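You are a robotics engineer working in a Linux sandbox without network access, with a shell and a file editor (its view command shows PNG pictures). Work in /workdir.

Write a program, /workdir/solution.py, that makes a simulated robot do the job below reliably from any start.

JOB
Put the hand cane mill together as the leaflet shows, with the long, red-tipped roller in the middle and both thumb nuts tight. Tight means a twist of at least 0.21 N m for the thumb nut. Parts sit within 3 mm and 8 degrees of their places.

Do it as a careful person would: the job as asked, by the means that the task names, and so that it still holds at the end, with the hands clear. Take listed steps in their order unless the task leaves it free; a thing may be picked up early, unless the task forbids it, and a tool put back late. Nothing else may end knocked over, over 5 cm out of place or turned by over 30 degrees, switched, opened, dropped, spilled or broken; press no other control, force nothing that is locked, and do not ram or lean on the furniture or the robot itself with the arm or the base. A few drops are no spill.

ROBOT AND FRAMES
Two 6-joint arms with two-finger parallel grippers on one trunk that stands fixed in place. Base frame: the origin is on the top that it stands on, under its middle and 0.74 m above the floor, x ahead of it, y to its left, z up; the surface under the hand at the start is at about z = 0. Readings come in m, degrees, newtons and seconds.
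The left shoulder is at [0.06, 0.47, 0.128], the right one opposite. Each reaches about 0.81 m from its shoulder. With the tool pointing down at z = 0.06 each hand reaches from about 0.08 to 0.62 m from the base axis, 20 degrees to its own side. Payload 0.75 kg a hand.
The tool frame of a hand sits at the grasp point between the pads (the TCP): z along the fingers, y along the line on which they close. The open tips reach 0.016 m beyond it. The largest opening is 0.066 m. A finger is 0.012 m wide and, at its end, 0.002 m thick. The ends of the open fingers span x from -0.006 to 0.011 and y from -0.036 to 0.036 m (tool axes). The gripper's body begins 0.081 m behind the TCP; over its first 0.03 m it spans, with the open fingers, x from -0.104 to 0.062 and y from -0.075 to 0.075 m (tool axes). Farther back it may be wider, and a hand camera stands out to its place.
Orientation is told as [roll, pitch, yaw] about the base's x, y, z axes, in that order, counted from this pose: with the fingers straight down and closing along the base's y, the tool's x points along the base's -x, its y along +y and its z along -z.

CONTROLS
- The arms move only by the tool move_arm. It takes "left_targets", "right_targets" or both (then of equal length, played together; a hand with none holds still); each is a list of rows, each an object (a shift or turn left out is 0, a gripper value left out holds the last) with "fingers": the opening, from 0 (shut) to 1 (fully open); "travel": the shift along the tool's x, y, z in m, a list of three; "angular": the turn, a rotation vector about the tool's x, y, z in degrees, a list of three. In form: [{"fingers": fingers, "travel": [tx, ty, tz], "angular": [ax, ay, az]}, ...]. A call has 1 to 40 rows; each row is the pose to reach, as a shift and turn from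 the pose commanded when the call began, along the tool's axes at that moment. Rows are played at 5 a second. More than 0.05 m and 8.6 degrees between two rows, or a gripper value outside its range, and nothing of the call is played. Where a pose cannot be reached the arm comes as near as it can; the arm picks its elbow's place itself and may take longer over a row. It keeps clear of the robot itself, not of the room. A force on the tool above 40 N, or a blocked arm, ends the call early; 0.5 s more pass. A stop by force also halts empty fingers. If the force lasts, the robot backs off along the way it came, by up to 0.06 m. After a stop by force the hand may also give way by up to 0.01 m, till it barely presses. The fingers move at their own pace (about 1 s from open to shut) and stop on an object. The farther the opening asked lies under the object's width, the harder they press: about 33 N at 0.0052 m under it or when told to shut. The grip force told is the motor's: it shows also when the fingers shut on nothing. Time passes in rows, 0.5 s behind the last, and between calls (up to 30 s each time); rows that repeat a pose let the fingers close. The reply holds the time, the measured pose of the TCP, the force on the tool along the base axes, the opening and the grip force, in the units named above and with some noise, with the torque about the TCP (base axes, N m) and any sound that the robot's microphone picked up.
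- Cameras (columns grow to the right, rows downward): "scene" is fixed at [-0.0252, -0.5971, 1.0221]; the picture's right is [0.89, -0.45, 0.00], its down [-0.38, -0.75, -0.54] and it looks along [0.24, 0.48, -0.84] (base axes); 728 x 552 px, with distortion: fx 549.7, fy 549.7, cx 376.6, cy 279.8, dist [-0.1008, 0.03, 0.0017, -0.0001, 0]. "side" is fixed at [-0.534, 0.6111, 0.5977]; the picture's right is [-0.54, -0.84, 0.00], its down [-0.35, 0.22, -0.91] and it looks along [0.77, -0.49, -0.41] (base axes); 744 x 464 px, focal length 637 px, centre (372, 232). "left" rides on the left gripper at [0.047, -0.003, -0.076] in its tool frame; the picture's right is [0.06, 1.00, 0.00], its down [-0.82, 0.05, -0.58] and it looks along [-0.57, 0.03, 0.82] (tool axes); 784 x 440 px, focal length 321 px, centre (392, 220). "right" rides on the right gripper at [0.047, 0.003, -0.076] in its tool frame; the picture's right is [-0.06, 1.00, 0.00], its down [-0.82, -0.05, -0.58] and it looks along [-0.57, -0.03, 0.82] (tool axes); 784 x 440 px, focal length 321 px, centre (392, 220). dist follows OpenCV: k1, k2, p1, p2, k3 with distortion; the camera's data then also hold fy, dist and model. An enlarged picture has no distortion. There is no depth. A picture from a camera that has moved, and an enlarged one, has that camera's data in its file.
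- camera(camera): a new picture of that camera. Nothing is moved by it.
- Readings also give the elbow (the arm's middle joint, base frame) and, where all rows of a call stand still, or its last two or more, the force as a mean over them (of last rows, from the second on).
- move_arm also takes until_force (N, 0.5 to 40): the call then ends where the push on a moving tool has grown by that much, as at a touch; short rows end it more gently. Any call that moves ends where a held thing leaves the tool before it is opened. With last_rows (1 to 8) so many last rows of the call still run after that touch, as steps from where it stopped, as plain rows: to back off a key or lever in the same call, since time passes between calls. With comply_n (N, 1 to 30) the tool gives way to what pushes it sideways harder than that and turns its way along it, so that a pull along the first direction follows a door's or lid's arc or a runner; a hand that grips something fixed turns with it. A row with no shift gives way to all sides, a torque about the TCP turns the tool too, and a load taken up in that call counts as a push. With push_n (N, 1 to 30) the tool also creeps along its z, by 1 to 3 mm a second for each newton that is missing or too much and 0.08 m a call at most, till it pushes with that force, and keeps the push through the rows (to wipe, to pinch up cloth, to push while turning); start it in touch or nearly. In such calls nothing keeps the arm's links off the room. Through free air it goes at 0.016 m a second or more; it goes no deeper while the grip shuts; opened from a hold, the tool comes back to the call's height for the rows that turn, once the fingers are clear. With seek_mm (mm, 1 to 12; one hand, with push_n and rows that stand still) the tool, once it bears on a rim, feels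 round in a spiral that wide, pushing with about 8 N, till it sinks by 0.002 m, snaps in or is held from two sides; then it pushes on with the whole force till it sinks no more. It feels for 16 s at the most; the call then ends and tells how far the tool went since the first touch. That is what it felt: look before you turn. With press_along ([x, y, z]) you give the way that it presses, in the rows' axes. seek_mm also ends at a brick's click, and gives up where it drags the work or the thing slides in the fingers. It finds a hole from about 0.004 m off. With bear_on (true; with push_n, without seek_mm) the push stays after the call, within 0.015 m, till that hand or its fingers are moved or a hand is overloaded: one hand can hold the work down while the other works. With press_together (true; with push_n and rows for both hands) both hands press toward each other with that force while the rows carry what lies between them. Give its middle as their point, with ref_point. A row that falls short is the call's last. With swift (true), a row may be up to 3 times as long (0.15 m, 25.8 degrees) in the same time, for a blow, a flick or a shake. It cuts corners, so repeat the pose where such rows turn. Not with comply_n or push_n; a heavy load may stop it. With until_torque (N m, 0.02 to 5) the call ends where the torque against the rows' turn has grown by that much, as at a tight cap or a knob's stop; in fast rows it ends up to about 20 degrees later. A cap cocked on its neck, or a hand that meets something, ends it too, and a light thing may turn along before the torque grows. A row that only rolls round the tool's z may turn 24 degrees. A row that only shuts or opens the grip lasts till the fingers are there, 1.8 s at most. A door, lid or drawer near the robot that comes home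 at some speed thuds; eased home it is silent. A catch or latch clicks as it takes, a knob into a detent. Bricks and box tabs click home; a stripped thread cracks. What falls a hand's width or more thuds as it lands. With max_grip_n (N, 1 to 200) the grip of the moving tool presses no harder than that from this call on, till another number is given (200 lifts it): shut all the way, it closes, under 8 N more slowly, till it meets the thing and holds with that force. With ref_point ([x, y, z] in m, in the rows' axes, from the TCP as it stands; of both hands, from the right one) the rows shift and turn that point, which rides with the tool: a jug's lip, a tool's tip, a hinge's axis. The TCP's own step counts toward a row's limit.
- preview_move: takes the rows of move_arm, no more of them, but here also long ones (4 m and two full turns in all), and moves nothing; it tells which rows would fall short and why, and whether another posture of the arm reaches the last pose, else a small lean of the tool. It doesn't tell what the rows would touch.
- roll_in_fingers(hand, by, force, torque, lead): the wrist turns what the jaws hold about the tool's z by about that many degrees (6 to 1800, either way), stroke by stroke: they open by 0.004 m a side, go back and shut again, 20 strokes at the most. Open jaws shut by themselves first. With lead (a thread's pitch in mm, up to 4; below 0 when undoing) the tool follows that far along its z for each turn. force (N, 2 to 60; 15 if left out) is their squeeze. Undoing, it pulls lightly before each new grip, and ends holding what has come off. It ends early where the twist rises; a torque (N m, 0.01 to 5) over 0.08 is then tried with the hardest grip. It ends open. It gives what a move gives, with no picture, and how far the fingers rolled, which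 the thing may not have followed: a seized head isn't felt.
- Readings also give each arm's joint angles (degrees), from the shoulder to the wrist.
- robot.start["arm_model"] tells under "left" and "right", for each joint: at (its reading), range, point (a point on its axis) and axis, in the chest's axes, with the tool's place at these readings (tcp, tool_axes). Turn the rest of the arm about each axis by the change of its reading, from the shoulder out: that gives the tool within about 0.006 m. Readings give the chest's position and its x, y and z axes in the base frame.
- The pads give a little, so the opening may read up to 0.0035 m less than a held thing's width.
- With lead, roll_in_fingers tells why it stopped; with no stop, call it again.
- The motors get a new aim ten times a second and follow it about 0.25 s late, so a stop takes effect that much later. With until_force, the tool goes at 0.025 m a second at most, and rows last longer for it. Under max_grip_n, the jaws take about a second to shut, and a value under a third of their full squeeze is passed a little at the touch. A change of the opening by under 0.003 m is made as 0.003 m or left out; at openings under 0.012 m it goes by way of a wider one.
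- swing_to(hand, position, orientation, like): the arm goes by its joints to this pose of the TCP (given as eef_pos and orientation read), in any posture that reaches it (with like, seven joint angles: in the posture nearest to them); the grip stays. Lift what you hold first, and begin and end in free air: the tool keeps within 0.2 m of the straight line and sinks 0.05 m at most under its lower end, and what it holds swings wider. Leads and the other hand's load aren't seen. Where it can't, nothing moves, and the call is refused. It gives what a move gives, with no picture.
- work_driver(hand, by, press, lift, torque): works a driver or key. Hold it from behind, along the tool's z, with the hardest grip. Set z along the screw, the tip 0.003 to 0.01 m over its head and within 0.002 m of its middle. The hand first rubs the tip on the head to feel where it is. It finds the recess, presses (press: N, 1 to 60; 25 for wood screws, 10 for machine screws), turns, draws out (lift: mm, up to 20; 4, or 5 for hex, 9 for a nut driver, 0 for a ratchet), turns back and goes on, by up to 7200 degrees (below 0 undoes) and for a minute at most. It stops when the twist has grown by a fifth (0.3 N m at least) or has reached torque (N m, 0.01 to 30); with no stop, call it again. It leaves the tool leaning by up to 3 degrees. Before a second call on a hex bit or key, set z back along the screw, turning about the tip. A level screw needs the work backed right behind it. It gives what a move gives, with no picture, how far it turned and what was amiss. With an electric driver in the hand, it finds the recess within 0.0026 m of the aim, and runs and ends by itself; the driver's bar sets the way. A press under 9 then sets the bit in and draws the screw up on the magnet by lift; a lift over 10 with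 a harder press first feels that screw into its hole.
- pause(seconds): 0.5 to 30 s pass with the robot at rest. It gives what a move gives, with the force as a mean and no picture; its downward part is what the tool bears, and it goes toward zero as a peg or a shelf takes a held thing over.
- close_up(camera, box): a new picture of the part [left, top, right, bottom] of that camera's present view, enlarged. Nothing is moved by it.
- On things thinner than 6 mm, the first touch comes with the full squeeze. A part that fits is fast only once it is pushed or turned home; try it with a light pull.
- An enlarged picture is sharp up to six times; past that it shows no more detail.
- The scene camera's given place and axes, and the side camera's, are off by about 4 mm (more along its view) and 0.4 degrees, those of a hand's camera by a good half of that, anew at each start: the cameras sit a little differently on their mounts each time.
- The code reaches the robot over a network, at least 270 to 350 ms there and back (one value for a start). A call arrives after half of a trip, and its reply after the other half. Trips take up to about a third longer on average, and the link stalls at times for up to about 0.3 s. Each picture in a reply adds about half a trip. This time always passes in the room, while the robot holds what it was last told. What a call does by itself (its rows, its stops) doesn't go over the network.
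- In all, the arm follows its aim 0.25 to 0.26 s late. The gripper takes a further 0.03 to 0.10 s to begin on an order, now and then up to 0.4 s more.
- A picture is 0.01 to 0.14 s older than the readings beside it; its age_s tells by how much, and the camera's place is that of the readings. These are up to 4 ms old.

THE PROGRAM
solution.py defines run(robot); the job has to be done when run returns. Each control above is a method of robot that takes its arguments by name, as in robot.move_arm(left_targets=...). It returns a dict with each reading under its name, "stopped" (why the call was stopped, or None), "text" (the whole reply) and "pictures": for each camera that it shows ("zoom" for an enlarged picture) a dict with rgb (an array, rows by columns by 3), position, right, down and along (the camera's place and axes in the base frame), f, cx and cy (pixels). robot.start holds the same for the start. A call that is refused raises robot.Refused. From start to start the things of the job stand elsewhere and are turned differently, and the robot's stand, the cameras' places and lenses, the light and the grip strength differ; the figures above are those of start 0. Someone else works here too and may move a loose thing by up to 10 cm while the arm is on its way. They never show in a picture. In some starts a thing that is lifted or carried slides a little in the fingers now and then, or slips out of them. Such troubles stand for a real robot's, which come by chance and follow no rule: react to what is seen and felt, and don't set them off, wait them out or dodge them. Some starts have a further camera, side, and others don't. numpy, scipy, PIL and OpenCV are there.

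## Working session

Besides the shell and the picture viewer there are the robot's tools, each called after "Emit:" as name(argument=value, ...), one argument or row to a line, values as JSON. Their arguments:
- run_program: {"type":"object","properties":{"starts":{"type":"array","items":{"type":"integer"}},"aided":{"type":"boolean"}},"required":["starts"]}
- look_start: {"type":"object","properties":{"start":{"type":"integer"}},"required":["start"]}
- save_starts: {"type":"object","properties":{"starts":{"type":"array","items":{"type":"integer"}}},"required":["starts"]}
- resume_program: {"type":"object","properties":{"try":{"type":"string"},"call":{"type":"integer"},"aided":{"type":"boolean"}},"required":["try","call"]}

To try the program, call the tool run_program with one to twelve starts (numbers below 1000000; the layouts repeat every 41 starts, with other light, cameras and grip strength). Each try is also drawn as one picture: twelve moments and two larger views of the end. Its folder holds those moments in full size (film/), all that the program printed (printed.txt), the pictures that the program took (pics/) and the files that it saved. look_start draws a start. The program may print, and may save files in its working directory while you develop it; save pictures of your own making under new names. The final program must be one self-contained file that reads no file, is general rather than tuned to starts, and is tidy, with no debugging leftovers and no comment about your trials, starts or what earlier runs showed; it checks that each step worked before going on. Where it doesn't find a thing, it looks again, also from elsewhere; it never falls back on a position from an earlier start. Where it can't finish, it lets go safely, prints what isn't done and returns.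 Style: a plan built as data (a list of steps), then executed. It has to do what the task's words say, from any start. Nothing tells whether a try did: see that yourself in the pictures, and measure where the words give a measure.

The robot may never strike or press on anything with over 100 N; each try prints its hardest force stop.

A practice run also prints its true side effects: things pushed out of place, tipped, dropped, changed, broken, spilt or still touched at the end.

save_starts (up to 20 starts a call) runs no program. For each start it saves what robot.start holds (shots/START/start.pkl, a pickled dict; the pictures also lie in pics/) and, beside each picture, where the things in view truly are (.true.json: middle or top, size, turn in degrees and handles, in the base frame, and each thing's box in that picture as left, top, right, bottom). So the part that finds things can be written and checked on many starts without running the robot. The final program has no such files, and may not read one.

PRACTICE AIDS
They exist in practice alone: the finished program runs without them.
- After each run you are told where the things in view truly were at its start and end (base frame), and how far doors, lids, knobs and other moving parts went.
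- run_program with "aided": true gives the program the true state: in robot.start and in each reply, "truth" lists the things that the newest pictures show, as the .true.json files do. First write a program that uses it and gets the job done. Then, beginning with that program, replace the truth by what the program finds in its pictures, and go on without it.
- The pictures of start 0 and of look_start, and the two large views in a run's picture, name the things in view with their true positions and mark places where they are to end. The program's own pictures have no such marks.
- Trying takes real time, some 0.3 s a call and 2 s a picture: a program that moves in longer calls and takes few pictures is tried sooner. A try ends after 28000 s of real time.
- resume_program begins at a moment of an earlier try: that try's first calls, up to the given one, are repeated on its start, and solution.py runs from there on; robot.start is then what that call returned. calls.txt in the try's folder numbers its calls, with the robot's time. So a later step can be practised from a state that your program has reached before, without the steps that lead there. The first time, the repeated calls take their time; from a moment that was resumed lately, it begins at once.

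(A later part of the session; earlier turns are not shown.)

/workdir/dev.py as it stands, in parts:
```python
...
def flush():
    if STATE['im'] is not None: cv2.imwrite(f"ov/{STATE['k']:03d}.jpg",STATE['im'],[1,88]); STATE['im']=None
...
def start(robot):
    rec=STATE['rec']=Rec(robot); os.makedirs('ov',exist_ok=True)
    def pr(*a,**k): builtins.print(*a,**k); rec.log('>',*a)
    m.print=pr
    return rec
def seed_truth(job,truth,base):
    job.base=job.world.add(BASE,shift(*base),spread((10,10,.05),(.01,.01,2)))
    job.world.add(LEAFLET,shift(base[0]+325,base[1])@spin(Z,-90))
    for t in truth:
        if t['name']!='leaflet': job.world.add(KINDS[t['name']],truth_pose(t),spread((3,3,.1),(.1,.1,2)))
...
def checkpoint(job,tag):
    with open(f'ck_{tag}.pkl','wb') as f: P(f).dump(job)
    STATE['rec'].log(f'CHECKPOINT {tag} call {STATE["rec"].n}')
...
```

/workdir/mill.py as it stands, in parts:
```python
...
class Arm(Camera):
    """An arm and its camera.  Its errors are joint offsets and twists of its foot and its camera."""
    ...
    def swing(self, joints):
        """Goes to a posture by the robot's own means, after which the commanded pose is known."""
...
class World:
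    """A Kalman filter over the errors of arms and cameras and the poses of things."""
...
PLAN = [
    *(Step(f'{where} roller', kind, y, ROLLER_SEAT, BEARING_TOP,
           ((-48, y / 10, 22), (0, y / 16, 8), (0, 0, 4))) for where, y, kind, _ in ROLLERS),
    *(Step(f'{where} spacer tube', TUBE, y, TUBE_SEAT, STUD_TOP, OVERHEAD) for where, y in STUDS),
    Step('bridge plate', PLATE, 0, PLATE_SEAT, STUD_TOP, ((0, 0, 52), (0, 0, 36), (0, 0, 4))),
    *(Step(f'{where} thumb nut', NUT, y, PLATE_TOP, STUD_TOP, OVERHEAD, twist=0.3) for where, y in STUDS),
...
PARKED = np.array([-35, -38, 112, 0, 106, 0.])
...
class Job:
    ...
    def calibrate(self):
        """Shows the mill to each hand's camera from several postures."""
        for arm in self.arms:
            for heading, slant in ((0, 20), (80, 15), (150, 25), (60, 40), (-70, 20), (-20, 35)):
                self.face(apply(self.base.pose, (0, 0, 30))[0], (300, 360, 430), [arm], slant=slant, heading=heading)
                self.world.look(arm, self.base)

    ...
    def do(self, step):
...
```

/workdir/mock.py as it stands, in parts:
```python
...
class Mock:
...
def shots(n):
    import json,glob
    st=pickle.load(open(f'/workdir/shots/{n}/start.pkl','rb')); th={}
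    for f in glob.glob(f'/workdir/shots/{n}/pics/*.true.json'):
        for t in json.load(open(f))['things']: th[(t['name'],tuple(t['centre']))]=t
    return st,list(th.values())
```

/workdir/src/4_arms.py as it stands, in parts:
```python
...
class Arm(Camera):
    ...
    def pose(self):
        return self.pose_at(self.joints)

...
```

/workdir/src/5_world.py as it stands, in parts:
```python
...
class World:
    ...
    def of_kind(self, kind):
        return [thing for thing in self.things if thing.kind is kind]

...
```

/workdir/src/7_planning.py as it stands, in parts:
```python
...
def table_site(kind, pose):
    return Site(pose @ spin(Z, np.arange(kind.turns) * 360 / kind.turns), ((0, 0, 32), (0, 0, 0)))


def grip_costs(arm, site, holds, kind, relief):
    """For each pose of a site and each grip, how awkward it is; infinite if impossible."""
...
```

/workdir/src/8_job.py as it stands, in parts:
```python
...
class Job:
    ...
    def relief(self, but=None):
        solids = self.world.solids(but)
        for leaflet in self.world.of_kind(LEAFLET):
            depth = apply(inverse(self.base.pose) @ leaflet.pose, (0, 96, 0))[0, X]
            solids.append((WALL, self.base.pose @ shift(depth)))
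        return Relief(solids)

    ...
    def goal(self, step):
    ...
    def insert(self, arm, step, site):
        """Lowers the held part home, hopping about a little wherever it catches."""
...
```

```bash
cd /workdir && cat src/7_planning.py src/8_job.py
```

```text
# ---------------------------------------------------------------- planning

TIGHT, ROOMY, WIDE = 2, 7, 18   # margins round obstacles
BACK_OFF = 55                   # how far from a grasp the hand comes in and goes out


class Relief:
    """The height of all that stands on the table."""
    CELL, CORNER, CELLS = 2, np.array([-300, -1200]), np.array([650, 1200])

    def __init__(self, solids):
        self.height = np.zeros(self.CELLS, np.float32)
        for shape, pose in solids:
            back = inverse(pose)
            for solid, planes in zip(shape.solids, shape.planes):
                cells = self.cells(apply(pose, solid.points))
                box = tuple(slice(low, high + 1) for low, high in zip(cells.min(0), cells.max(0)))
                places = np.moveaxis(np.mgrid[box], 0, -1) * self.CELL + self.CORNER
                enter, leave = pierce(planes, apply(back, np.insert(places, Z, 2000, -1)), -back[:3, Z])
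                self.height[box] = np.maximum(self.height[box], np.where(leave > enter, 2000 - enter, 0))
        self.levels = {}

    def cells(self, points):
        return np.clip(((points[..., :2] - self.CORNER) / self.CELL + 0.5).astype(int), 0, self.CELLS - 1)

    def touches(self, points, margin):
        """For each set of points, whether one of them comes within the margin of something."""
        if margin not in self.levels:
            disc = cv2.getStructuringElement(cv2.MORPH_ELLIPSE, (2 * round(margin / self.CELL) + 1,) * 2)
            grown = cv2.dilate(self.height, disc)
            self.levels[margin] = grown + np.float32({TIGHT: 0.3, ROOMY: 0.3, WIDE: WIDE}[margin])
        cells = self.cells(points)
        return (points[..., Z] < self.levels[margin][cells[..., 0], cells[..., 1]]).any(-1)

    def free_spots(self):
        """Places on the table, and the room round each."""
        room = cv2.distanceTransform((self.height < 1).astype(np.uint8), cv2.DIST_L2, 5) * self.CELL
        spots = np.mgrid[130:520:10, -520:521:10].reshape(2, -1).T
        return spots, room[tuple(self.cells(spots).T)]


def forearm_points(arm, joints):
    """Points along the underside of the forearm."""
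    elbow, wrist, _ = arm.links(joints)
    share = np.linspace(0, 1, 8)[:, None]
    line = elbow[..., None, :3, 3] * share + wrist[..., None, :3, 3] * (1 - share)
    return line + arm.shoulder[:3, 3] - (0, 0, 25)


def opening(grip):
    return min(FULL_GAP, grip.width + 18)


@dataclass(eq=False)
class Site:
    """Where a part lies or is to go."""
    poses: np.ndarray       # of the part, all as good as each other
    way: tuple              # offsets through which it is carried there, or away backwards
    max_tilt: float = 52


def table_site(kind, pose):
    return Site(pose @ spin(Z, np.arange(kind.turns) * 360 / kind.turns), ((0, 0, 32), (0, 0, 0)))


def grip_costs(arm, site, holds, kind, relief):
    """For each pose of a site and each grip, how awkward it is; infinite if impossible."""
    tools = site.poses[:, None] @ np.array([grip.pose for grip in holds])
    tilt, slope = 180 - lean(tools), np.abs(90 - lean(tools, Y))
    costs = (tilt / kind.easy_tilt) ** 2 + (slope / 10) ** 2 + [grip.cost for grip in holds]
    costs[(tilt > site.max_tilt) | (slope > 25)] = np.inf
    for column, grip in enumerate(holds):
        rows = np.flatnonzero(np.isfinite(costs[:, column]))
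        tool = tools[rows, column]
        poses = np.stack([shift(*offset) @ tool for offset in site.way]
                         + [tool @ shift(z=-BACK_OFF * share) for share in (0.4, 1)], 1)
        joints = arm.joints_for(poses)
        cost = 0.5 * arm.strain(joints).max(1) + 0.05 * (joints[:, 0, 5] / 90) ** 2
        cost[np.ptp(joints[..., 5], axis=1) > 90] = np.inf
        good = np.isfinite(cost)
        points = apply(poses[good], hand_skin(opening(grip), 7))
        blocked = relief.touches(points, TIGHT) | relief.touches(forearm_points(arm, joints[good]), WIDE)
        cramped = relief.touches(points[..., hand_skin(opening(grip), 7)[:, Z] < 0, :], ROOMY)
        cost[good] += np.where(blocked.any(1), np.inf, 0.6 * cramped.any(1))
        costs[rows, column] += cost
    return costs


def relay_sites(kind, arms, relief):
    """Free places where a part can be put down, to be taken by the other hand or another way."""
    spots, room = relief.free_spots()
    offsets = np.array([spots - arm.shoulder[:2, 3] for arm in arms])
    reach, waist = np.linalg.norm(offsets, axis=2), np.abs(np.degrees(np.arctan2(offsets[..., Y], offsets[..., X])))
    shared = (np.maximum(reach - 520, 0) + 8 * np.maximum(waist - 71, 0)).max(0)
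    own = np.abs(reach - 420) + 3 * np.maximum(waist - 45, 0)
    sites = []
    for rest in kind.rests[:2]:
        size = np.linalg.norm(apply(rest, kind.shape.corners)[:, :2], axis=1).max()
        turns = range(0, 360, 30) if lean(rest) > 1 or kind.turns < 6 else (0,)
        for demerit, count in ((shared, 6), (own[0], 1), (own[1], 1)):
            order = np.argsort(demerit - 1.5 * np.minimum(room - size, 45))
            order = order[room[order] > size + 12]
            for spot in spots[order[thinned(spots[order], 45, count)]]:
                sites += [table_site(kind, shift(*spot) @ spin(Z, turn) @ rest) for turn in turns]
    return sites


HANDING_ON = 1.2    # cost of putting a part down and taking it again


def best_site(part, arms, goal, relief, holds, start_costs):
    """The first move of the cheapest way to the goal: arm, grip, site and cost.

    start_costs gives for each arm the cost of holding the part now by each of the grips in holds.
    """
    def options(sites, onward):
        for site, rest in zip(sites, onward):
            for arm, start in start_costs.items():
                usable = np.flatnonzero(np.isfinite(start))
                if len(usable) and np.isfinite(rest):
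                    costs = grip_costs(arm, site, [holds[i] for i in usable], part.kind, relief).min(0)
                    best = np.argmin(costs + start[usable])
                    yield costs[best] + start[usable[best]] + rest, arm, usable[best], site

    def cheapest(found):
        return min(found, key=lambda option: option[0], default=(np.inf,))

    direct = cheapest(options([goal], [0]))
    if direct[0] < min(start.min() for start in start_costs.values()) + HANDING_ON:
        return direct
    sites = relay_sites(part.kind, arms, relief)
    table = np.array([[grip_costs(arm, site, part.kind.grips, part.kind, relief).min(0) for arm in arms]
                      for site in [goal] + sites])
    onward = np.r_[0, np.full(len(sites), np.inf)]
    for _ in range(3):
        onward[1:] = HANDING_ON + (table[1:] + (table + onward[:, None, None]).min(0)).min((1, 2))
    return cheapest([direct, *options(sites, onward[1:])])


def route(arm, goal, relief):
    """Postures through which the arm, with what it holds, gets clear to the goal posture."""
    skin = hand_skin(round(arm.gap), 14)
    hand = len(skin)
    if arm.load:
        skin = np.r_[skin, apply(arm.load.in_hand, arm.load.kind.shape.skin(9))]

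    def length(a, b):
        return np.linalg.norm((b - a) * JOINT_LEVER, axis=-1)

    def price(a, b):
        count = int(length(a, b) / 10) + 1
        joints = a + (b - a) * ((np.arange(count) + 0.5) / count)[:, None]
        points = apply(arm.pose_at(joints), skin)
        risk = (1000 * relief.touches(points, TIGHT) + 15 * relief.touches(points, ROOMY)
                + 5 * relief.touches(points, WIDE) + 15 * relief.touches(forearm_points(arm, joints), WIDE)
                + 0.8 * (points[:, :hand, Z].min(1) < 160))
        return length(a, b) * (1 + risk.mean()) + 25

    def vias(end):
        tool, waist = arm.pose_at(end), spin(Z, arm.side * end[0])
        poses = [shift(*(tool[:3, 3] + waist[:3, :3] @ (-inward, 0, up))) @ waist @ spin(Y, -tilt) @ waist.T
                 @ shift(*-tool[:3, 3]) @ tool for up, inward, tilt in
                 itertools.product((0, 35, 75, 125, 180), (0, 50, 110, 180), (0, 22))][1:]
        joints = arm.joints_for(np.array(poses))
        joints = joints[np.isfinite(arm.strain(joints))]
        return [(end, 0)] + [(via, price(end, via)) for via in joints]

    pairs = sorted(((first[1] + last[1] + length(first[0], last[0]), first, last)
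                    for first, last in itertools.product(vias(arm.joints), vias(goal))), key=lambda pair: pair[0])
    best, best_price = None, 3000 + pairs[0][0] + 2 * length(arm.joints, goal) + 4000
    for bound, (first, out), (last, back) in pairs[:400]:
        if bound > best_price:
            break
        total = out + back + price(first, last)
        if total < best_price:
            best, best_price = [first] * bool(out) + [last] * bool(back) + [goal], total
    if best is None:
        raise Trouble(f'no free way for the {arm.name} arm')
    return best


def viewpoint(arm, point, relief, ranges, slant=15, heading=None):
    """Cost and posture of the best view of a point, about `slant` off the vertical."""
    yaw, tilt, reach = np.array(list(itertools.product(range(0, 360, 15), (-20, 0, 15, 30, 45), ranges))).T
    spot = arm.mount[:3, 3] + reach[:, None] * spin(Y, -14)[:3, Z]
    turn = spin(Z, yaw + RANDOM.uniform(0, 15)) @ spin(Y, tilt) @ DOWNWARD
    turn = np.concatenate([turn, turn @ spin(Z, 180), turn @ spin(Z, 90), turn @ spin(Z, -90)])
    tools = shift(*point) @ turn @ np.tile(shift(*-spot.T), (4, 1, 1))
    joints = arm.joints_for(tools)
    costs = (arm.strain(joints) + ((180 - lean(tools @ spin(Y, -14)) - slant) / 20) ** 2
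             + np.tile(reach / ranges[0], 4) + np.linalg.norm((joints - arm.joints) * JOINT_LEVER, axis=1) / 600)
    if heading is not None:
        costs += ((joints[:, 5] - heading) / 25) ** 2
    for i in np.argsort(costs)[:min(60, np.isfinite(costs).sum())]:
        points = np.r_[apply(tools[i], hand_skin(FULL_GAP, 14)), forearm_points(arm, joints[i])]
        if not relief.touches(points, WIDE):
            return costs[i], joints[i]
    return np.inf, None
# ---------------------------------------------------------------- the job

@dataclass(frozen=True)
class Step:
    title: str
    kind: Kind
    y: float                # its place along the mill
    seat: float             # height of its underside when it is home
    entry: float            # and when it first has to be lined up
    way: tuple              # how it comes there, as offsets from the entry in the mill's axes
    on_shaft: bool = False
    drop: float = 0         # it is let go so far above its seat, to keep the fingertips clear
    twist: float = 0        # N m to tighten it with


OVERHEAD = ((0, 0, 24), (0, 0, 4))
ROLLERS = (('middle', 0, LONG, LONG_ROLLER), ('left', PITCH, SHORT, SHORT_ROLLER), ('right', -PITCH, SHORT, SHORT_ROLLER))
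STUDS = (('left', STUD_Y), ('right', -STUD_Y))
PLAN = [
    *(Step(f'{where} roller', kind, y, ROLLER_SEAT, BEARING_TOP,
           ((-48, y / 10, 22), (0, y / 16, 8), (0, 0, 4))) for where, y, kind, _ in ROLLERS),
    *(Step(f'{where} spacer tube', TUBE, y, TUBE_SEAT, STUD_TOP, OVERHEAD) for where, y in STUDS),
    Step('bridge plate', PLATE, 0, PLATE_SEAT, STUD_TOP, ((0, 0, 52), (0, 0, 36), (0, 0, 4))),
    *(Step(f'{where} thumb nut', NUT, y, PLATE_TOP, STUD_TOP, OVERHEAD, twist=0.3) for where, y in STUDS),
    *(Step(f'{where} bush', BUSH, y, BUSH_SEAT, ROLLER_SEAT + length, OVERHEAD, True, 4.5)
      for where, y, _, length in ROLLERS),
    *(Step(f'{where} gear', GEAR, y, GEAR_SEAT, ROLLER_SEAT + length, OVERHEAD, True)
      for where, y, _, length in ROLLERS),
    Step('crank', CRANK, 0, CRANK_SEAT, ROLLER_SEAT + LONG_ROLLER, OVERHEAD, True),
]

PARKED = np.array([-35, -38, 112, 0, 106, 0.])
SEARCH_OFFSETS = np.r_[[(0, 0)], circle(1.2, 4), [(0, 0)], circle(2.2, 6, phase=45), circle(3.2, 8)]


class Job:
    def __init__(self, robot):
        self.robot = robot
        self.arms = [Arm(robot, name) for name in ('left', 'right')]
        self.cameras = [Camera(robot, name) for name in ('scene', 'side') if name in robot.start['pictures']]
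        self.world = World(self.arms + self.cameras)
        self.base = None
        self.fitted = {}    # the part that each finished step put in

    def relief(self, but=None):
        solids = self.world.solids(but)
        for leaflet in self.world.of_kind(LEAFLET):
            depth = apply(inverse(self.base.pose) @ leaflet.pose, (0, 96, 0))[0, X]
            solids.append((WALL, self.base.pose @ shift(depth)))
        return Relief(solids)

    # ------------------------------------------------------------ moving about

    def go(self, arm, joints):
        """Takes an arm to a posture through free air, with the other one out of the way."""
        for other in self.arms:
            if other is not arm:
                self.park(other)
        self.follow_route(arm, joints)

    def follow_route(self, arm, joints):
        if arm.astray:
            arm.swing(arm.joints)
        for via in route(arm, joints, self.relief()):
            arm.travel(via)

    def park(self, arm):
        if np.abs(arm.joints - PARKED).max() > 6:
            self.follow_route(arm, PARKED)

    def face(self, point, ranges, arms=None, **wishes):
        """Brings a free hand's camera to bear on a point, and gives that arm."""
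        relief = self.relief()
        views = [(*viewpoint(arm, point, relief, ranges, **wishes), arm) for arm in arms or self.arms if not arm.load]
        _, joints, arm = min(views, key=lambda view: view[0])
        if joints is None:
            raise Trouble('no view of ' + str(np.round(point)))
        self.go(arm, joints)
        if arm.gap < FULL_GAP - 2:
            arm.set_gap(FULL_GAP)
        return arm

    def calibrate(self):
        """Shows the mill to each hand's camera from several postures."""
        for arm in self.arms:
            for heading, slant in ((0, 20), (80, 15), (150, 25), (60, 40), (-70, 20), (-20, 35)):
                self.face(apply(self.base.pose, (0, 0, 30))[0], (300, 360, 430), [arm], slant=slant, heading=heading)
                self.world.look(arm, self.base)

    # ------------------------------------------------------------ where parts go

    def shaft(self, step):
        return next(part for done, part in self.fitted.items() if done.kind in (SHORT, LONG) and done.y == step.y)

    def goal(self, step):
        seat = self.base.pose @ shift(0, step.y, step.seat + step.drop)
        turns = np.arange(step.kind.turns) * 360 / step.kind.turns
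        if step.kind in (GEAR, CRANK):
            keyed = inverse(seat) @ self.shaft(step).pose
            turns = math.degrees(math.atan2(keyed[Y, X], keyed[X, X])) + 60 * np.arange(6)
            if step.kind is CRANK:
                turns = turns[np.argsort(np.sin(np.radians(turns)))[:1]]
        elif step.kind is PLATE:
            turns += 90
        above = step.entry - step.seat - step.drop
        way = [self.base.pose[:3, :3] @ offset + (0, 0, above) for offset in step.way]
        return Site(seat @ spin(Z, turns), (*way, (0, 0, 0)), 3.5 if step.twist else 47)

    def measure_shaft(self, step):
        """Finds how the roller that a part goes onto leans and is turned."""
        roller = self.shaft(step)
        for slant in (18, 28, 10):
            arm = self.face(apply(self.base.pose, (0, step.y, step.entry - 8))[0], (125, 160, 200), slant=slant)
            self.world.doubt(roller, spread((0.2, 0.2, 0.3), (1, 1, 5)))
            if self.world.look(arm, roller, turns=range(0, 60, 12)):
                return
        raise Trouble('cannot make out the shaft')

    # ------------------------------------------------------------ picking and placing

    def pick(self, step):
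        """Takes up the part for a step that is easiest to bring home."""
        goal, options = self.goal(step), []
        for part in self.world.of_kind(step.kind):
            if not part.fitted:
                site, whole = table_site(part.kind, part.pose), self.relief()
                costs = {arm: grip_costs(arm, site, part.kind.grips, part.kind, whole) for arm in self.arms}
                cost, *move = best_site(part, self.arms, goal, self.relief(part), part.kind.grips,
                                        {arm: table.min(0) for arm, table in costs.items()})
                if np.isfinite(cost):
                    arm, index, _ = move
                    turn = inverse(part.pose) @ site.poses[costs[arm][:, index].argmin()]
                    options.append((cost, part, arm, part.kind.grips[index], turn))
        if not options:
            raise Trouble(f'cannot get at a {step.kind.name}')
        cost, part, arm, grip, turn = min(options, key=lambda option: option[0])
        print(f'  picking with the {arm.name} hand')
        hold = turn @ grip.pose
        self.go(arm, arm.joints_for(part.pose @ hold @ shift(z=-BACK_OFF)))
        arm.set_gap(opening(grip))
        self.world.doubt(part, ON_TABLE)
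        if not self.world.look(arm, part):
            raise Trouble(f'the {part.kind.name} is not where it was')
        tool = part.pose @ hold
        arm.glide(tool @ shift(z=-22), 8)
        arm.glide(tool @ shift(z=-5), 5)
        arm.glide(tool, 3)
        in_hand = inverse(arm.pose) @ part.pose
        arm.set_gap(0)
        if abs(arm.gap - grip.width) > 5:
            arm.set_gap(opening(grip))
            arm.glide(tool @ shift(z=-BACK_OFF), 8)
            raise Trouble(f'missed the {part.kind.name}')
        arm.load, arm.grip = part, grip
        part.in_hand = shift(y=-(in_hand @ hold)[Y, 3]) @ in_hand
        arm.glide(shift(z=32) @ tool, 5)
        return arm

    def check_load(self, arm):
        if arm.gap < arm.grip.width - 6 or not self.world.look_at_load(arm):
            raise Trouble(f'lost sight of the {arm.load.kind.name} in the hand')

    def carry(self, arm, pose, pace=5, learn=True):
        """Moves the held part straight to a pose; gives how far from it it ends."""
        arm.glide(pose @ inverse(arm.load.in_hand), pace, learn)
        if arm.gap < arm.grip.width - 6:
            raise Trouble(f'the {arm.load.kind.name} slipped out')
        return (arm.pose @ arm.load.in_hand)[:3, 3] - pose[:3, 3]

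    def line_up(self, arm, pose):
        """Brings the underside of the held part to a pose as nearly as the joints allow."""
        for _ in range(5):
            askew = arm.pose @ arm.load.in_hand
            tool = pose @ inverse(arm.load.in_hand)
            swing = (askew[:3, 3] - arm.pose[:3, 3]) - (pose[:3, 3] - tool[:3, 3])
            aim = shift(*-swing) @ pose if np.linalg.norm(swing) < 1.5 else pose
            self.carry(arm, aim, 3)
            miss = (arm.pose @ arm.load.in_hand)[:3, 3] - pose[:3, 3]
            if np.linalg.norm(miss[:2]) < 0.55 and abs(miss[Z]) < 1.5:
                break

    def bring(self, arm, site):
        """Carries the held part to the start of a site's way; gives the pose that it is to end in."""
        part = arm.load
        costs = grip_costs(arm, site, [self.present_grip(arm)], part.kind, self.relief())[:, 0]
        pose = site.poses[costs.argmin()]
        self.go(arm, arm.joints_for(shift(*site.way[0]) @ pose @ inverse(part.in_hand)))
        self.check_load(arm)
        return pose

    @staticmethod
    def present_grip(arm):
        return Grip(inverse(arm.load.in_hand), arm.grip.width, 0)

    def let_go(self, arm):
        part = arm.load
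        part.pose = arm.pose @ part.in_hand
        arm.set_gap(opening(arm.grip))
        arm.load = part.in_hand = None
        arm.glide(arm.pose @ shift(z=-BACK_OFF), 7)

    def put_down(self, arm, site):
        part, pose = arm.load, self.bring(arm, site)
        self.carry(arm, shift(z=12) @ pose)
        self.line_up(arm, shift(z=4) @ pose)
        self.carry(arm, shift(z=-2) @ pose, 1.5, learn=False)
        self.let_go(arm)
        part.pose = pose
        self.world.doubt(part, ON_TABLE)
        if not self.world.look(arm, part):
            raise Trouble(f'the {part.kind.name} did not stay where it was put')

    def insert(self, arm, step, site):
        """Lowers the held part home, hopping about a little wherever it catches."""
        part, home = arm.load, self.bring(arm, site)
        top = step.entry - step.seat - step.drop
        aside = np.zeros(3)
        if step.on_shaft:
            tip = apply(self.shaft(step).pose, (0, 0, step.entry - ROLLER_SEAT))[0]
            aside[:2] = (tip - home[:3, 3])[:2]

        def level(height, offset=(0, 0)):
            return shift(*offset, height) @ shift(*aside * np.clip(height / top, 0, 1)) @ home

        for offset in site.way[1:-2]:
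            self.carry(arm, shift(*offset) @ home)
        if len(site.way) > 3:
            self.check_load(arm)
        height, bottom = top + 4, top - 4 if step.twist else 0
        for hop, offset in enumerate(SEARCH_OFFSETS):
            self.line_up(arm, level(height, offset))
            while True:
                aim = max(height - 11, bottom - 4)
                reached = aim + self.carry(arm, level(aim, offset), 2.5, learn=False)[Z]
                print(f'    hop {hop} aim {aim:.1f} reached {reached:.1f}')
                if reached < bottom + 1.5 or (step.twist and reached < top + 1):
                    return
                if reached > height - 2:
                    break
                height = reached
            height = reached + 4
        raise Trouble(f'the {part.kind.name} will not go home')

    def tighten(self, arm, step):
        for _ in range(4):
            reply = arm.note(self.robot.roll_in_fingers(hand=arm.name, by=1800, torque=step.twist, lead=1.25))
            print(reply['text'][-500:], reply['stopped'], (arm.pose @ arm.load.in_hand)[:3, 3])
        arm.lose_aim()

    def confirm(self, arm, step, part, site):
        """Looks whether the part sits where it should."""
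        seat = self.base.pose @ shift(0, step.y, step.seat)
        part.pose[:3, 3] = seat[:3, 3]
        self.world.doubt(part, spread((0.7, 0.7, 2.5), (1.5, 1.5, 4)))
        found = self.world.look(arm, part)
        print('    confirm', found and round(found.support, 2), np.round(part.pose[:3, 3] - seat[:3, 3], 1), lean(part.pose).round(1))

    def do(self, step):
        print(step.title)
        if step.on_shaft:
            self.measure_shaft(step)
        while True:
            arm = self.pick(step)
            part, goal = arm.load, self.goal(step)
            self.check_load(arm)
            cost, *move = best_site(part, self.arms, goal, self.relief(), [self.present_grip(arm)], {arm: np.zeros(1)})
            if not np.isfinite(cost):
                raise Trouble('nowhere to put it')
            if move[-1] is goal:
                break
            self.put_down(arm, move[-1])
        self.insert(arm, step, goal)
        if step.twist:
            self.tighten(arm, step)
        self.let_go(arm)
        self.confirm(arm, step, part, goal)
        part.fitted, self.fitted[step] = True, part
```

```bash
cd /workdir && cat dev.py mock.py build.py
```

```text
"""development harness: recording, truth, overlays, checkpoints, mock robot"""
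import os
for v in ('OMP_NUM_THREADS','OPENBLAS_NUM_THREADS'): os.environ[v]='1'
import sys,pickle,time,traceback,builtins
import numpy as np, cv2
import mill as m
from mill import *
cv2.setNumThreads(1)
np.set_printoptions(suppress=True,linewidth=200,precision=2)
KINDS={k.name:k for k in (BASE,BLOCK,LEAFLET,SHORT,LONG,TUBE,PLATE,NUT,BUSH,GEAR,CRANK)}
class Rec:
    def __init__(s,robot): s.r=robot; s.start=robot.start; s.Refused=robot.Refused; s.n=0; s.truth=robot.start.get('truth'); s.f=open('log.txt','w'); s.last=robot.start
    def __getattr__(s,n):
        if n.startswith('__'): raise AttributeError(n)
        def f(**k):
            r=getattr(s.r,n)(**k); s.n+=1
            if r.get('truth'): s.truth=r['truth']
            if 'left_eef_pos' in r: s.last=r
            extra=[l for l in r['text'].split('\n') if not l.startswith(('left_','right_','t:','chest'))] if n not in('camera','close_up') else ''
            s.f.write(f"{s.n} {n} t={r.get('t')} {r['stopped'] or ''} {extra or ''}\n"); s.f.flush()
            return r
        return f
    def log(s,*a): s.f.write('   '+' '.join(map(str,a))+'\n'); s.f.flush()
def truth_pose(t):
    k=KINDS[t['name']]; c=np.array(t['centre'])*1000
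    if t['tilt']<5: return shift(c[0],c[1],22 if k is TUBE and c[2]>50 else 0)@spin(Z,t['yaw'])@shift(-51.5 if k is CRANK else 0)
    return shift(c[0],c[1])@spin(Z,t['yaw'])@min(k.rests,key=lambda r:abs(lean(r)-t['tilt']))
def draw(picture,things,blockers=(),colour=(255,0,255),im=None):
    im=picture.rgb[...,::-1].copy() if im is None else im
    for shape,pose in things:
        o=Outline(picture,shape,pose,list(blockers),260)
        if len(o.marks):
            for u in o.project(pose)[0]: cv2.circle(im,(int(u[0]*16),int(u[1]*16)),9,colour,-1,cv2.LINE_AA,4)
    return im
STATE=dict(rec=None,pic=None,im=None,k=0,keep=[])
_match=m.match
def flush():
    if STATE['im'] is not None: cv2.imwrite(f"ov/{STATE['k']:03d}.jpg",STATE['im'],[1,88]); STATE['im']=None
def match(picture,shape,pose,cov,blockers):
    r=_match(picture,shape,pose,cov,blockers); rec=STATE['rec']
    if rec and r and STATE.get('on',True):
        if STATE['pic'] is not picture: flush(); STATE.update(pic=picture,im=picture.rgb[...,::-1].copy(),k=rec.n)
        name=[k.name for k in KINDS.values() if k.shape is shape]; name=name[0] if name else '?'
        rec.log(f"{name}: sup {r.support:.2f} sur {r.surprise:.1f} len {r.length:.0f} d",twist_from(pose,r.pose)*[1,1,1,57.3,57.3,57.3])
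        draw(picture,[(shape,r.pose)],blockers,(255,0,255) if r.support>SEEN else (0,255,255),STATE['im'])
    return r
m.match=match
def start(robot):
    rec=STATE['rec']=Rec(robot); os.makedirs('ov',exist_ok=True)
    def pr(*a,**k): builtins.print(*a,**k); rec.log('>',*a)
    m.print=pr
    return rec
def seed_truth(job,truth,base):
    job.base=job.world.add(BASE,shift(*base),spread((10,10,.05),(.01,.01,2)))
    job.world.add(LEAFLET,shift(base[0]+325,base[1])@spin(Z,-90))
    for t in truth:
        if t['name']!='leaflet': job.world.add(KINDS[t['name']],truth_pose(t),spread((3,3,.1),(.1,.1,2)))
class P(pickle.Pickler):
    def persistent_id(s,o):
        if isinstance(o,Rec): return ('rec',0)
        if isinstance(o,Kind): return ('kind',o.name)
        if isinstance(o,Step): return ('step',PLAN.index(o))
class U(pickle.Unpickler):
    def persistent_load(s,i): return STATE['rec'] if i[0]=='rec' else KINDS[i[1]] if i[0]=='kind' else PLAN[i[1]]
def checkpoint(job,tag):
    with open(f'ck_{tag}.pkl','wb') as f: P(f).dump(job)
    STATE['rec'].log(f'CHECKPOINT {tag} call {STATE["rec"].n}')
def restore(path): return U(open(path,'rb')).load()
"""kinematic stand-in: perfect arm, no pictures (vision stubbed)"""
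import dev
from dev import *
class Mock:
    class Refused(Exception): pass
    def __init__(s,start):
        s.start=start; s.aim={}; s.gap={'left':.066,'right':.066}; s.t=0; s.calls=0
        for h in s.gap: s.aim[h]=Arm(s,h).read_pose
    def reply(s):
        s.calls+=1; r=dict(stopped=None,text='',t=s.t)
        for h in s.gap:
            a=Arm.__new__(Arm); a.side=-1 if h=='left' else 1; sh=shift(60,-470*a.side,128); q=a.solve(inverse(sh)@s.aim[h]); assert np.isfinite(q).all()
            sag=.0036*(np.linalg.norm(a.links(q)[1][:2,3])-80); M=sh@a.links(q+[0,sag,.45,0,0,0])[-1]
            r[h+'_eef_pos']=M[:3,3]/1000; r[h+'_orientation']=Rotation.from_matrix((M@DOWNWARD)[:3,:3]).as_euler('xyz',degrees=True); r[h+'_finger_gap']=s.gap[h]
        return r
    def swing_to(s,hand,position,orientation,like):
        o=orientation; s.aim[hand]=shift(*np.array(position)*1000)@spin(Z,o[2])@spin(Y,o[1])@spin(X,o[0])@DOWNWARD; s.t+=2; return s.reply()
    def move_arm(s,**k):
        for h in s.gap:
            rows=k.get(h+'_targets')
            if not rows: continue
            assert len(rows)<=40; prev=np.zeros(6); s.t+=.2*len(rows)+.85
            for w in rows:
                v=np.r_[w['travel'],w['angular']]; d=twist_from(nudge(IDENTITY,prev*[1,1,1,.01745,.01745,.01745]),nudge(IDENTITY,v*[1,1,1,.01745,.01745,.01745]))
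                assert np.linalg.norm(d[:3])<.05 and np.degrees(np.linalg.norm(d[3:]))<8.6 and np.linalg.norm(v[3:])<172,(v,prev); prev=v
                if 'fingers' in w: s.gap[h]=w['fingers']*.066 or s.width/1000
            s.aim[h]=s.aim[h]@nudge(IDENTITY,np.r_[v[:3]*1000,np.radians(v[3:])])
        return s.reply()
    def roll_in_fingers(s,**k): return s.reply()
def shots(n):
    import json,glob
    st=pickle.load(open(f'/workdir/shots/{n}/start.pkl','rb')); th={}
    for f in glob.glob(f'/workdir/shots/{n}/pics/*.true.json'):
        for t in json.load(open(f))['things']: th[(t['name'],tuple(t['centre']))]=t
    return st,list(th.values())
import glob,sys
def text(): return '\n\n'.join(open(f).read() for f in sorted(glob.glob('/workdir/src/*.py')))
if __name__=='__main__':
    open('/workdir/mill.py','w').write(text())
    if 'final' in sys.argv: open('/workdir/solution.py','w').write(text())
```

View /workdir/start0/pics/000_scene.png

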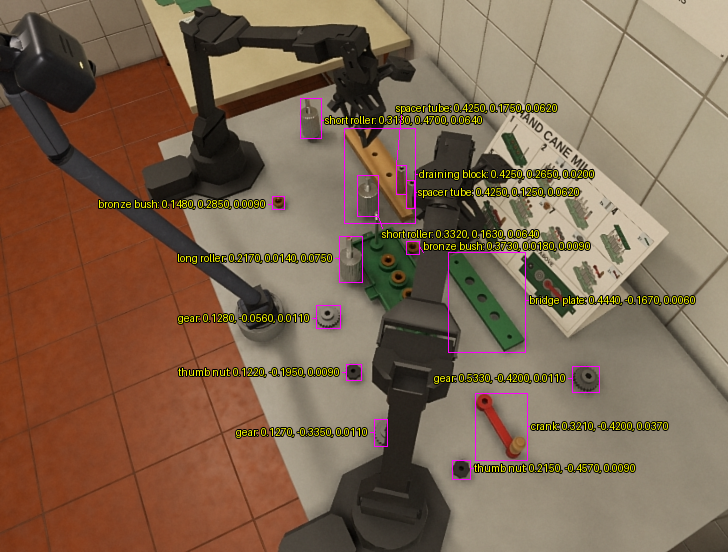

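```bash
cd /workdir && cat > dry.py <<'EOF'
import sys,time
from mock import *
import mill as m
def base_of(th):
    b=[t for t in th if t['name']=='draining block']
    l=[t for t in th if t['name']=='leaflet']
    if l: c=np.array(l[0]['centre'][:2])*1000-(321,-3)
    else: c=np.array(b[0]['centre'][:2])*1000-(125,315)
    return c
def dry(n,verbose=False):
    st,th=shots(n); rb=Mock(st); job=Job(rb); rb.width=20
    class R: support=.7
    m.World.look=lambda s,*a,**k:R
    m.World.look_at_load=lambda s,a:R
    log=[]
    m.print=(lambda *a,**k:print(*a)) if verbose else (lambda *a,**k:log.append(a))
    op=Arm.set_gap
    def sg(s,g):
        if g>0: rb.width=g-18 if g<66 else 49
        op(s,g)
    Arm.set_gap=sg
    c=base_of(th); seed_truth(job,th,c)
    t0=time.time(); out=[]
    try:
        for a in job.arms: a.swing(PARKED)
        job.calibrate(); tc=rb.t
        for step in PLAN:
            log.clear(); job.do(step); out.append(''.join(l[0].split()[3][0] for l in log if str(l[0]).startswith('  picking')))
    except Trouble as e: out.append('TROUBLE '+str(e))
    finally: Arm.set_gap=op
    print(n,np.round(c),len(th),' '.join(out),'t',round(rb.t),'calls',rb.calls,'cpu',round(time.time()-t0),flush=True)
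if __name__=='__main__':
    for n in sys.argv[1:]:
        if n!='v': dry(int(n),'v' in sys.argv)
EOF
python3 build.py && timeout 550 python3 dry.py 3 v 2>&1 | grep -v hop | tail -60
```

```text
middle roller
3 [300. -50.] 16 TROUBLE cannot get at a long roller t 97 calls 18 cpu 9
```

```bash
cd /workdir && cat > tmp/d1.py <<'EOF'
import sys; sys.path.insert(0,'/workdir')
from dry import *
st,th=shots(3); rb=Mock(st); job=Job(rb); seed_truth(job,th,base_of(th))
for t in th: print(t['name'],t['centre'],t['yaw'],t['tilt'])
step=PLAN[0]; goal=job.goal(step); part=job.world.of_kind(LONG)[0]
for arm in job.arms:
    print(arm.name,'pick',grip_costs(arm,table_site(part.kind,part.pose),LONG.grips,LONG,job.relief()).min(0))
    print(arm.name,'goal',grip_costs(arm,goal,LONG.grips,LONG,job.relief(part)).min(0))
EOF
python3 tmp/d1.py
```

```text
bronze bush [0.337, 0.299, 0.009] -28.0 0
short roller [0.51, 0.262, 0.064] -41.0 0
gear [0.114, -0.116, 0.011] -138.0 0
bronze bush [0.1, -0.031, 0.009] 95.0 0
long roller [0.29, 0.158, 0.075] 177.0 0
gear [0.382, -0.231, 0.011] -100.0 0
bronze bush [0.191, 0.099, 0.009] 44.0 0
short roller [0.277, 0.445, 0.064] 122.0 0
gear [0.187, -0.405, 0.011] -5.0 0
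spacer tube [0.425, 0.175, 0.062] -90.0 0
spacer tube [0.425, 0.125, 0.062] -90.0 0
bridge plate [0.434, -0.048, 0.006] -79.0 0
crank [0.194, -0.053, 0.037] 77.0 0
thumb nut [0.197, -0.198, 0.009] -109.0 0
thumb nut [0.46, -0.384, 0.009] -144.0 0
draining block [0.425, 0.265, 0.02] -90.0 0
left pick [2.29 1.54 0.94 0.49 0.22 0.05 0.   0.05 0.22 0.49 0.94 1.53 2.27  inf  inf  inf  inf  inf  inf 2.62 2.57  inf  inf  inf  inf  inf  inf]
left goal [nan nan nan nan nan nan inf nan nan nan nan nan nan inf inf inf inf inf inf nan nan inf inf inf inf inf inf]
right pick [nan nan nan nan nan nan nan nan nan nan nan nan nan inf inf inf inf inf inf nan nan inf inf inf inf inf inf]
right goal [ nan  nan 0.94 0.49 0.22 0.05 0.   0.05 0.23 0.52 0.96  nan  nan  inf  inf  inf  inf  inf  inf  nan  nan  inf  inf  inf  inf  inf  inf]
```

```bash
cd /workdir && python3 - <<'EOF'
p='src/7_planning.py'; s=open(p).read()
s=s.replace("cost[np.ptp(joints[..., 5], axis=1) > 90] = np.inf","cost[~(np.ptp(joints[..., 5], axis=1) < 90)] = np.inf")
open(p,'w').write(s)
EOF
python3 build.py && (timeout 560 python3 dry.py 0 1 2 3 4 > tmp/dry_a.txt 2>&1 & timeout 560 python3 dry.py 5 6 7 8 9 > tmp/dry_b.txt 2>&1; wait; cat tmp/dry_a.txt tmp/dry_b.txt)
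```

```text
0 [300. -50.] 16 r l l l lr r rl r l l lr r r r r t 1108 calls 379 cpu 77
1 [286. -37.] 16 l TROUBLE no free way for the left arm t 180 calls 46 cpu 12
2 [274. 207.] 16 TROUBLE cannot get at a long roller t 100 calls 19 cpu 10
3 [300. -50.] 16 l l l l lr r rll r r l r r r r r t 1095 calls 375 cpu 87
4 [ 284. -179.] 16 r lr lr r r r r rr r lr lr r r r r t 1199 calls 410 cpu 155
5 [330.  54.] 16 l l l l lr TROUBLE cannot get at a bridge plate t 419 calls 136 cpu 28
6 [300.   0.] 16 TROUBLE no free way for the left arm t 139 calls 31 cpu 16
7 [311.  64.] 16 ll l l l lr l rl r l l l l l r r t 1176 calls 388 cpu 127
8 [318. -24.] 16 l l l l lr r rl rr l l TROUBLE cannot get at a bronze bush t 819 calls 278 cpu 83
9 [310. 190.] 16 l l lr l l l rl rl l l l l rl rl rl t 1322 calls 438 cpu 196
```

```bash
cd /workdir && cat > solution.py <<'EOF'
import sys; sys.path.insert(0,'/workdir')
import dev
from dev import *
def run(robot):
    robot=dev.start(robot)
    try:
        job=Job(robot)
        for a in job.arms: a.swing(PARKED)
        th={}
        for c in ('scene','side'):
            if c in robot.start['pictures']:
                for t in robot.camera(camera=c)['truth']: th[(t['name'],tuple(t['centre']))]=t
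        for t in robot.start['truth']: th.setdefault((t['name'],tuple(t['centre'])),t)
        seed_truth(job,list(th.values()),(300,-50))
        print(len(job.world.things))
        job.calibrate()
        for a in job.arms: print(a.errors[:6],a.errors[6:9],a.errors[12:15])
        print(job.base.pose[:3,3])
        checkpoint(job,'cal')
        for i,step in enumerate(PLAN[:8]):
            job.do(step); checkpoint(job,i)
    except Exception: traceback.print_exc(file=sys.stdout)
    flush()
EOF
```

```text
(no output)
```

Emit:
run_program(
  starts=[3],
  aided=true,
)

```text
start 3: the program ran to its end; ended at 136 s after 38 calls; force stops 0; side effects: none; picture: runs/018_start3/film.png
truly, at the start (base frame, m): bronze bush middle [0.337, 0.299, 0.009], turned -28.0 degrees; short roller middle [0.51, 0.262, 0.064], turned -41.0 degrees; gear middle [0.114, -0.116, 0.011], turned -138.0 degrees; bronze bush middle [0.1, -0.031, 0.009], turned 95.0 degrees; long roller middle [0.29, 0.158, 0.075], turned 177.0 degrees; gear middle [0.382, -0.231, 0.011], turned -100.0 degrees; bronze bush middle [0.191, 0.099, 0.009], turned 44.0 degrees; short roller middle [0.277, 0.445, 0.064], turned 122.0 degrees; gear middle [0.187, -0.405, 0.011], turned -5.0 degrees; spacer tube middle [0.425, 0.175, 0.062], turned -90.0 degrees; spacer tube middle [0.425, 0.125, 0.062], turned -90.0 degrees; bridge plate middle [0.434, -0.048, 0.006], turned -79.0 degrees; crank middle [0.194, -0.053, 0.037], turned 77.0 degrees; thumb nut middle [0.197, -0.198, 0.009], turned -109.0 degrees; thumb nut middle [0.46, -0.384, 0.009], turned -144.0 degrees; draining block middle [0.425, 0.265, 0.02], turned -90.0 degrees
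truly, at the end (base frame, m): bronze bush middle [0.337, 0.299, 0.009], turned -28.0 degrees; short roller middle [0.51, 0.262, 0.064], turned -41.0 degrees; gear middle [0.114, -0.116, 0.011], turned -138.0 degrees; bronze bush middle [0.1, -0.031, 0.009], turned 95.0 degrees; long roller middle [0.29, 0.158, 0.075], turned 177.0 degrees; gear middle [0.382, -0.231, 0.011], turned -100.0 degrees; bronze bush middle [0.191, 0.099, 0.009], turned 44.0 degrees; short roller middle [0.277, 0.445, 0.064], turned 122.0 degrees; gear middle [0.187, -0.405, 0.011], turned -5.0 degrees; spacer tube middle [0.425, 0.175, 0.062], turned -90.0 degrees; spacer tube middle [0.425, 0.125, 0.062], turned -90.0 degrees; bridge plate middle [0.434, -0.048, 0.006], turned -79.0 degrees; crank middle [0.194, -0.053, 0.037], turned 77.0 degrees; thumb nut middle [0.197, -0.198, 0.009], turned -109.0 degrees; thumb nut middle [0.46, -0.384, 0.009], turned -144.0 degrees; draining block middle [0.425, 0.265, 0.02], turned -90.0 degrees
18
[ 0.37 -0.19  0.23 -1.34 -0.92  4.68] [-2.62 -0.35  0.23] [ 1.66  1.16 -2.79]
[ 0.36 -0.27  0.33 -1.74  0.54 -0.66] [ 2.7   2.1  -0.17] [-1.82 -1.83  0.14]
[299.93 -50.03   0.02]
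middle roller
  picking with the left hand
Traceback (most recent call last):
  File "solution.py", line 21, in run
    job.do(step); checkpoint(job,i)
    ~~~~~~^^^^^^
  File "/workdir/mill.py", line 1332, in do
    arm = self.pick(step)
  File "/workdir/mill.py", line 1212, in pick
    raise Trouble(f'the {part.kind.name} is not where it was')
mill.Trouble: the long roller is not where it was
```

```bash
cd /workdir/runs/018_start3 && cut -c1-170 log.txt | tail -75; ls ov
```

```text
   crank: sup 0.62 sur 0.6 len 350 d [ 0.12 -0.13  0.06  0.02  0.1  -0.03]
   gear: sup 0.48 sur 0.1 len 214 d [-0.   -0.04  0.    0.01 -0.02  0.01]
   base: sup 0.66 sur 0.2 len 1535 d [-0.01  0.02 -0.03 -0.01  0.02  0.01]
19 move_arm t=63.4  ["left joints allow a turn about the tool's z of: [160.0, -180.0]"]
20 move_arm t=69.5  ["left joints allow a turn about the tool's z of: [170.0, -170.0]"]
21 move_arm t=75.0  ["right joints allow a turn about the tool's z of: [170.0, -170.0]"]
22 move_arm t=80.5  ["right joints allow a turn about the tool's z of: [170.0, -170.0]"]
23 camera t=None  
   bridge plate: sup 0.80 sur 0.8 len 803 d [10.94 -0.74 -1.06 -0.46  0.94  1.68]
   short roller: sup 0.60 sur 0.8 len 388 d [ 0.42  1.48 -0.56 -0.27  0.16 -0.27]
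   crank: sup 0.62 sur 1.1 len 232 d [ 0.66  0.45  0.75 -0.02 -0.27  0.16]
   spacer tube: sup 0.65 sur 1.1 len 210 d [ 0.59 -0.82 -0.05 -0.   -0.09 -0.09]
   spacer tube: sup 0.61 sur 0.2 len 168 d [ 0.19  0.42  0.31 -0.    0.01  0.  ]
   bronze bush: sup 0.67 sur 0.8 len 202 d [ 0.15 -0.32 -0.47  0.05  0.05 -0.03]
   base: sup 0.66 sur 1.5 len 1442 d [-0.27 -0.29 -0.31  0.03  0.2  -0.11]
24 move_arm t=87.4  ["right joints allow a turn about the tool's z of: [90.0, -250.0]"]
25 camera t=None  
   bridge plate: sup 0.70 sur 1.2 len 741 d [ 4.13  1.37 -0.64 -0.04  0.26  0.15]
   spacer tube: sup 0.65 sur 0.4 len 426 d [-0.02  0.26 -0.09 -0.    0.08  0.03]
   gear: sup 0.65 sur 0.7 len 379 d [ 0.24 -0.24  0.34  0.05  0.06 -0.06]
   crank: sup 0.73 sur 0.7 len 339 d [-0.21  0.21  0.26 -0.03  0.04  0.  ]
   spacer tube: sup 0.79 sur 0.2 len 120 d [ 0.18  0.01 -0.04  0.01  0.01  0.  ]
   thumb nut: sup 0.62 sur 0.3 len 162 d [-0.8  -0.    0.07 -0.    0.02  0.04]
   base: sup 0.62 sur 0.7 len 1606 d [-0.11  0.02 -0.24  0.09  0.    0.  ]
26 move_arm t=93.3  ["right joints allow a turn about the tool's z of: [20.0, -320.0]"]
27 camera t=None  
   bridge plate: sup 0.84 sur 1.0 len 623 d [-1.32 -1.24 -0.88  0.04  0.02 -0.13]
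   gear: sup 0.69 sur 0.3 len 429 d [ 0.05 -0.23  0.04  0.01  0.01  0.04]
   crank: sup 0.74 sur 0.6 len 392 d [ 0.15  0.08  0.01 -0.01 -0.08  0.08]
   bronze bush: sup 0.67 sur 1.0 len 345 d [-0.33  0.05  0.75  0.    0.13  0.07]
   gear: sup 0.56 sur 0.2 len 255 d [-0.01  0.09 -0.02 -0.01  0.   -0.01]
   gear: sup 0.60 sur 0.2 len 206 d [ 0.1   0.23  0.07  0.02  0.04 -0.07]
   base: sup 0.66 sur 0.7 len 1530 d [-0.01 -0.19 -0.13 -0.05  0.01 -0.  ]
28 move_arm t=100.9  ["right joints allow a turn about the tool's z of: [120.0, -220.0]"]
29 camera t=None  
   bridge plate: sup 0.82 sur 0.8 len 614 d [-0.06  0.37  0.07 -0.   -0.02 -0.01]
   gear: sup 0.70 sur 0.2 len 432 d [ 0.    0.09 -0.   -0.01 -0.02 -0.01]
   bronze bush: sup 0.71 sur 0.3 len 297 d [ 0.05  0.02  0.11  0.02 -0.04 -0.03]
   spacer tube: sup 0.48 sur 0.3 len 198 d [ 0.08  0.11  0.01 -0.03 -0.01 -0.01]
   short roller: sup 0.52 sur 0.3 len 162 d [-0.02  0.21  0.01 -0.02  0.02 -0.  ]
   thumb nut: sup 0.53 sur 0.4 len 105 d [-0.31 -0.07 -0.27 -0.01 -0.01 -0.02]
   base: sup 0.68 sur 1.0 len 1775 d [-0.07  0.06 -0.26 -0.01  0.03  0.  ]
30 move_arm t=108.4  ["right joints allow a turn about the tool's z of: [240.0, -110.0]"]
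31 camera t=None  
   crank: sup 0.63 sur 0.6 len 451 d [-0.13  0.14 -0.03 -0.02 -0.01  0.08]
   bridge plate: sup 0.86 sur 0.5 len 417 d [ 0.03  0.17  0.15 -0.03 -0.   -0.01]
   long roller: sup 0.58 sur 0.6 len 172 d [ 0.07  0.24 -0.02 -0.   -0.07 -0.04]
   bronze bush: sup 0.65 sur 0.2 len 160 d [ 0.02  0.07  0.01  0.01  0.01 -0.  ]
   thumb nut: sup 0.68 sur 0.2 len 150 d [ 0.06  0.03  0.06 -0.03  0.04 -0.1 ]
   spacer tube: sup 0.52 sur 0.2 len 112 d [-0.05  0.04 -0.02  0.02 -0.01 -0.01]
   base: sup 0.66 sur 0.6 len 1520 d [ 0.07  0.07 -0.07  0.    0.   -0.06]
32 move_arm t=114.1  ["right joints allow a turn about the tool's z of: [180.0, -160.0]"]
33 camera t=None  
   bridge plate: sup 0.84 sur 0.3 len 884 d [ 0.   -0.06 -0.02 -0.02  0.02  0.04]
   long roller: sup 0.60 sur 0.8 len 469 d [ 0.19  0.35 -0.06 -0.05 -0.14  0.11]
   crank: sup 0.64 sur 1.3 len 319 d [ 0.17  0.27  0.09  0.02 -0.12  0.15]
   short roller: sup 0.55 sur 0.1 len 276 d [ 0.01 -0.03 -0.05 -0.01  0.12 -0.1 ]
   short roller: sup 0.56 sur 0.3 len 275 d [-0.2   0.53  0.63 -0.03 -0.1   0.06]
   spacer tube: sup 0.54 sur 0.2 len 185 d [-0.1   0.02  0.01 -0.01 -0.01  0.  ]
   base: sup 0.64 sur 0.7 len 1560 d [-0.03 -0.09 -0.07 -0.01  0.04 -0.08]
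   CHECKPOINT cal call 33
   > middle roller
   >   picking with the left hand
34 move_arm t=123.4  ["right joints allow a turn about the tool's z of: [170.0, -170.0]"]
35 move_arm t=131.4  ["left joints allow a turn about the tool's z of: [170.0, -170.0]"]
36 move_arm t=133.8  ["left joints allow a turn about the tool's z of: [170.0, -170.0]"]
37 move_arm t=135.4  ["left joints allow a turn about the tool's z of: [170.0, -170.0]"]
38 camera t=None  
   base: sup 0.68 sur 0.7 len 233 d [ 0.01 -0.24  0.04 -0.05 -0.03 -0.04]
   bridge plate: sup 0.79 sur 0.8 len 428 d [-0.34 -0.14 -0.02  0.04 -0.04 -0.01]
   crank: sup 0.64 sur 1.5 len 371 d [ 0.29  0.13  0.35  0.03 -0.12  0.1 ]
   short roller: sup 0.59 sur 0.8 len 369 d [ 0.27 -0.15  0.12 -0.12  0.01  0.03]
   bronze bush: sup 0.74 sur 1.4 len 101 d [-0.13 -0.4  -0.29 -0.01 -0.01  0.02]
   gear: sup 0.56 sur 0.3 len 88 d [-0.01 -0.11 -0.02  0.    0.   -0.  ]
   long roller: sup 0.40 sur 0.8 len 1152 d [ 0.12 -0.2  -0.57  0.08 -0.16  0.13]
007.jpg
009.jpg
011.jpg
013.jpg
016.jpg
018.jpg
023.jpg
025.jpg
027.jpg
029.jpg
031.jpg
033.jpg
038.jpg
```

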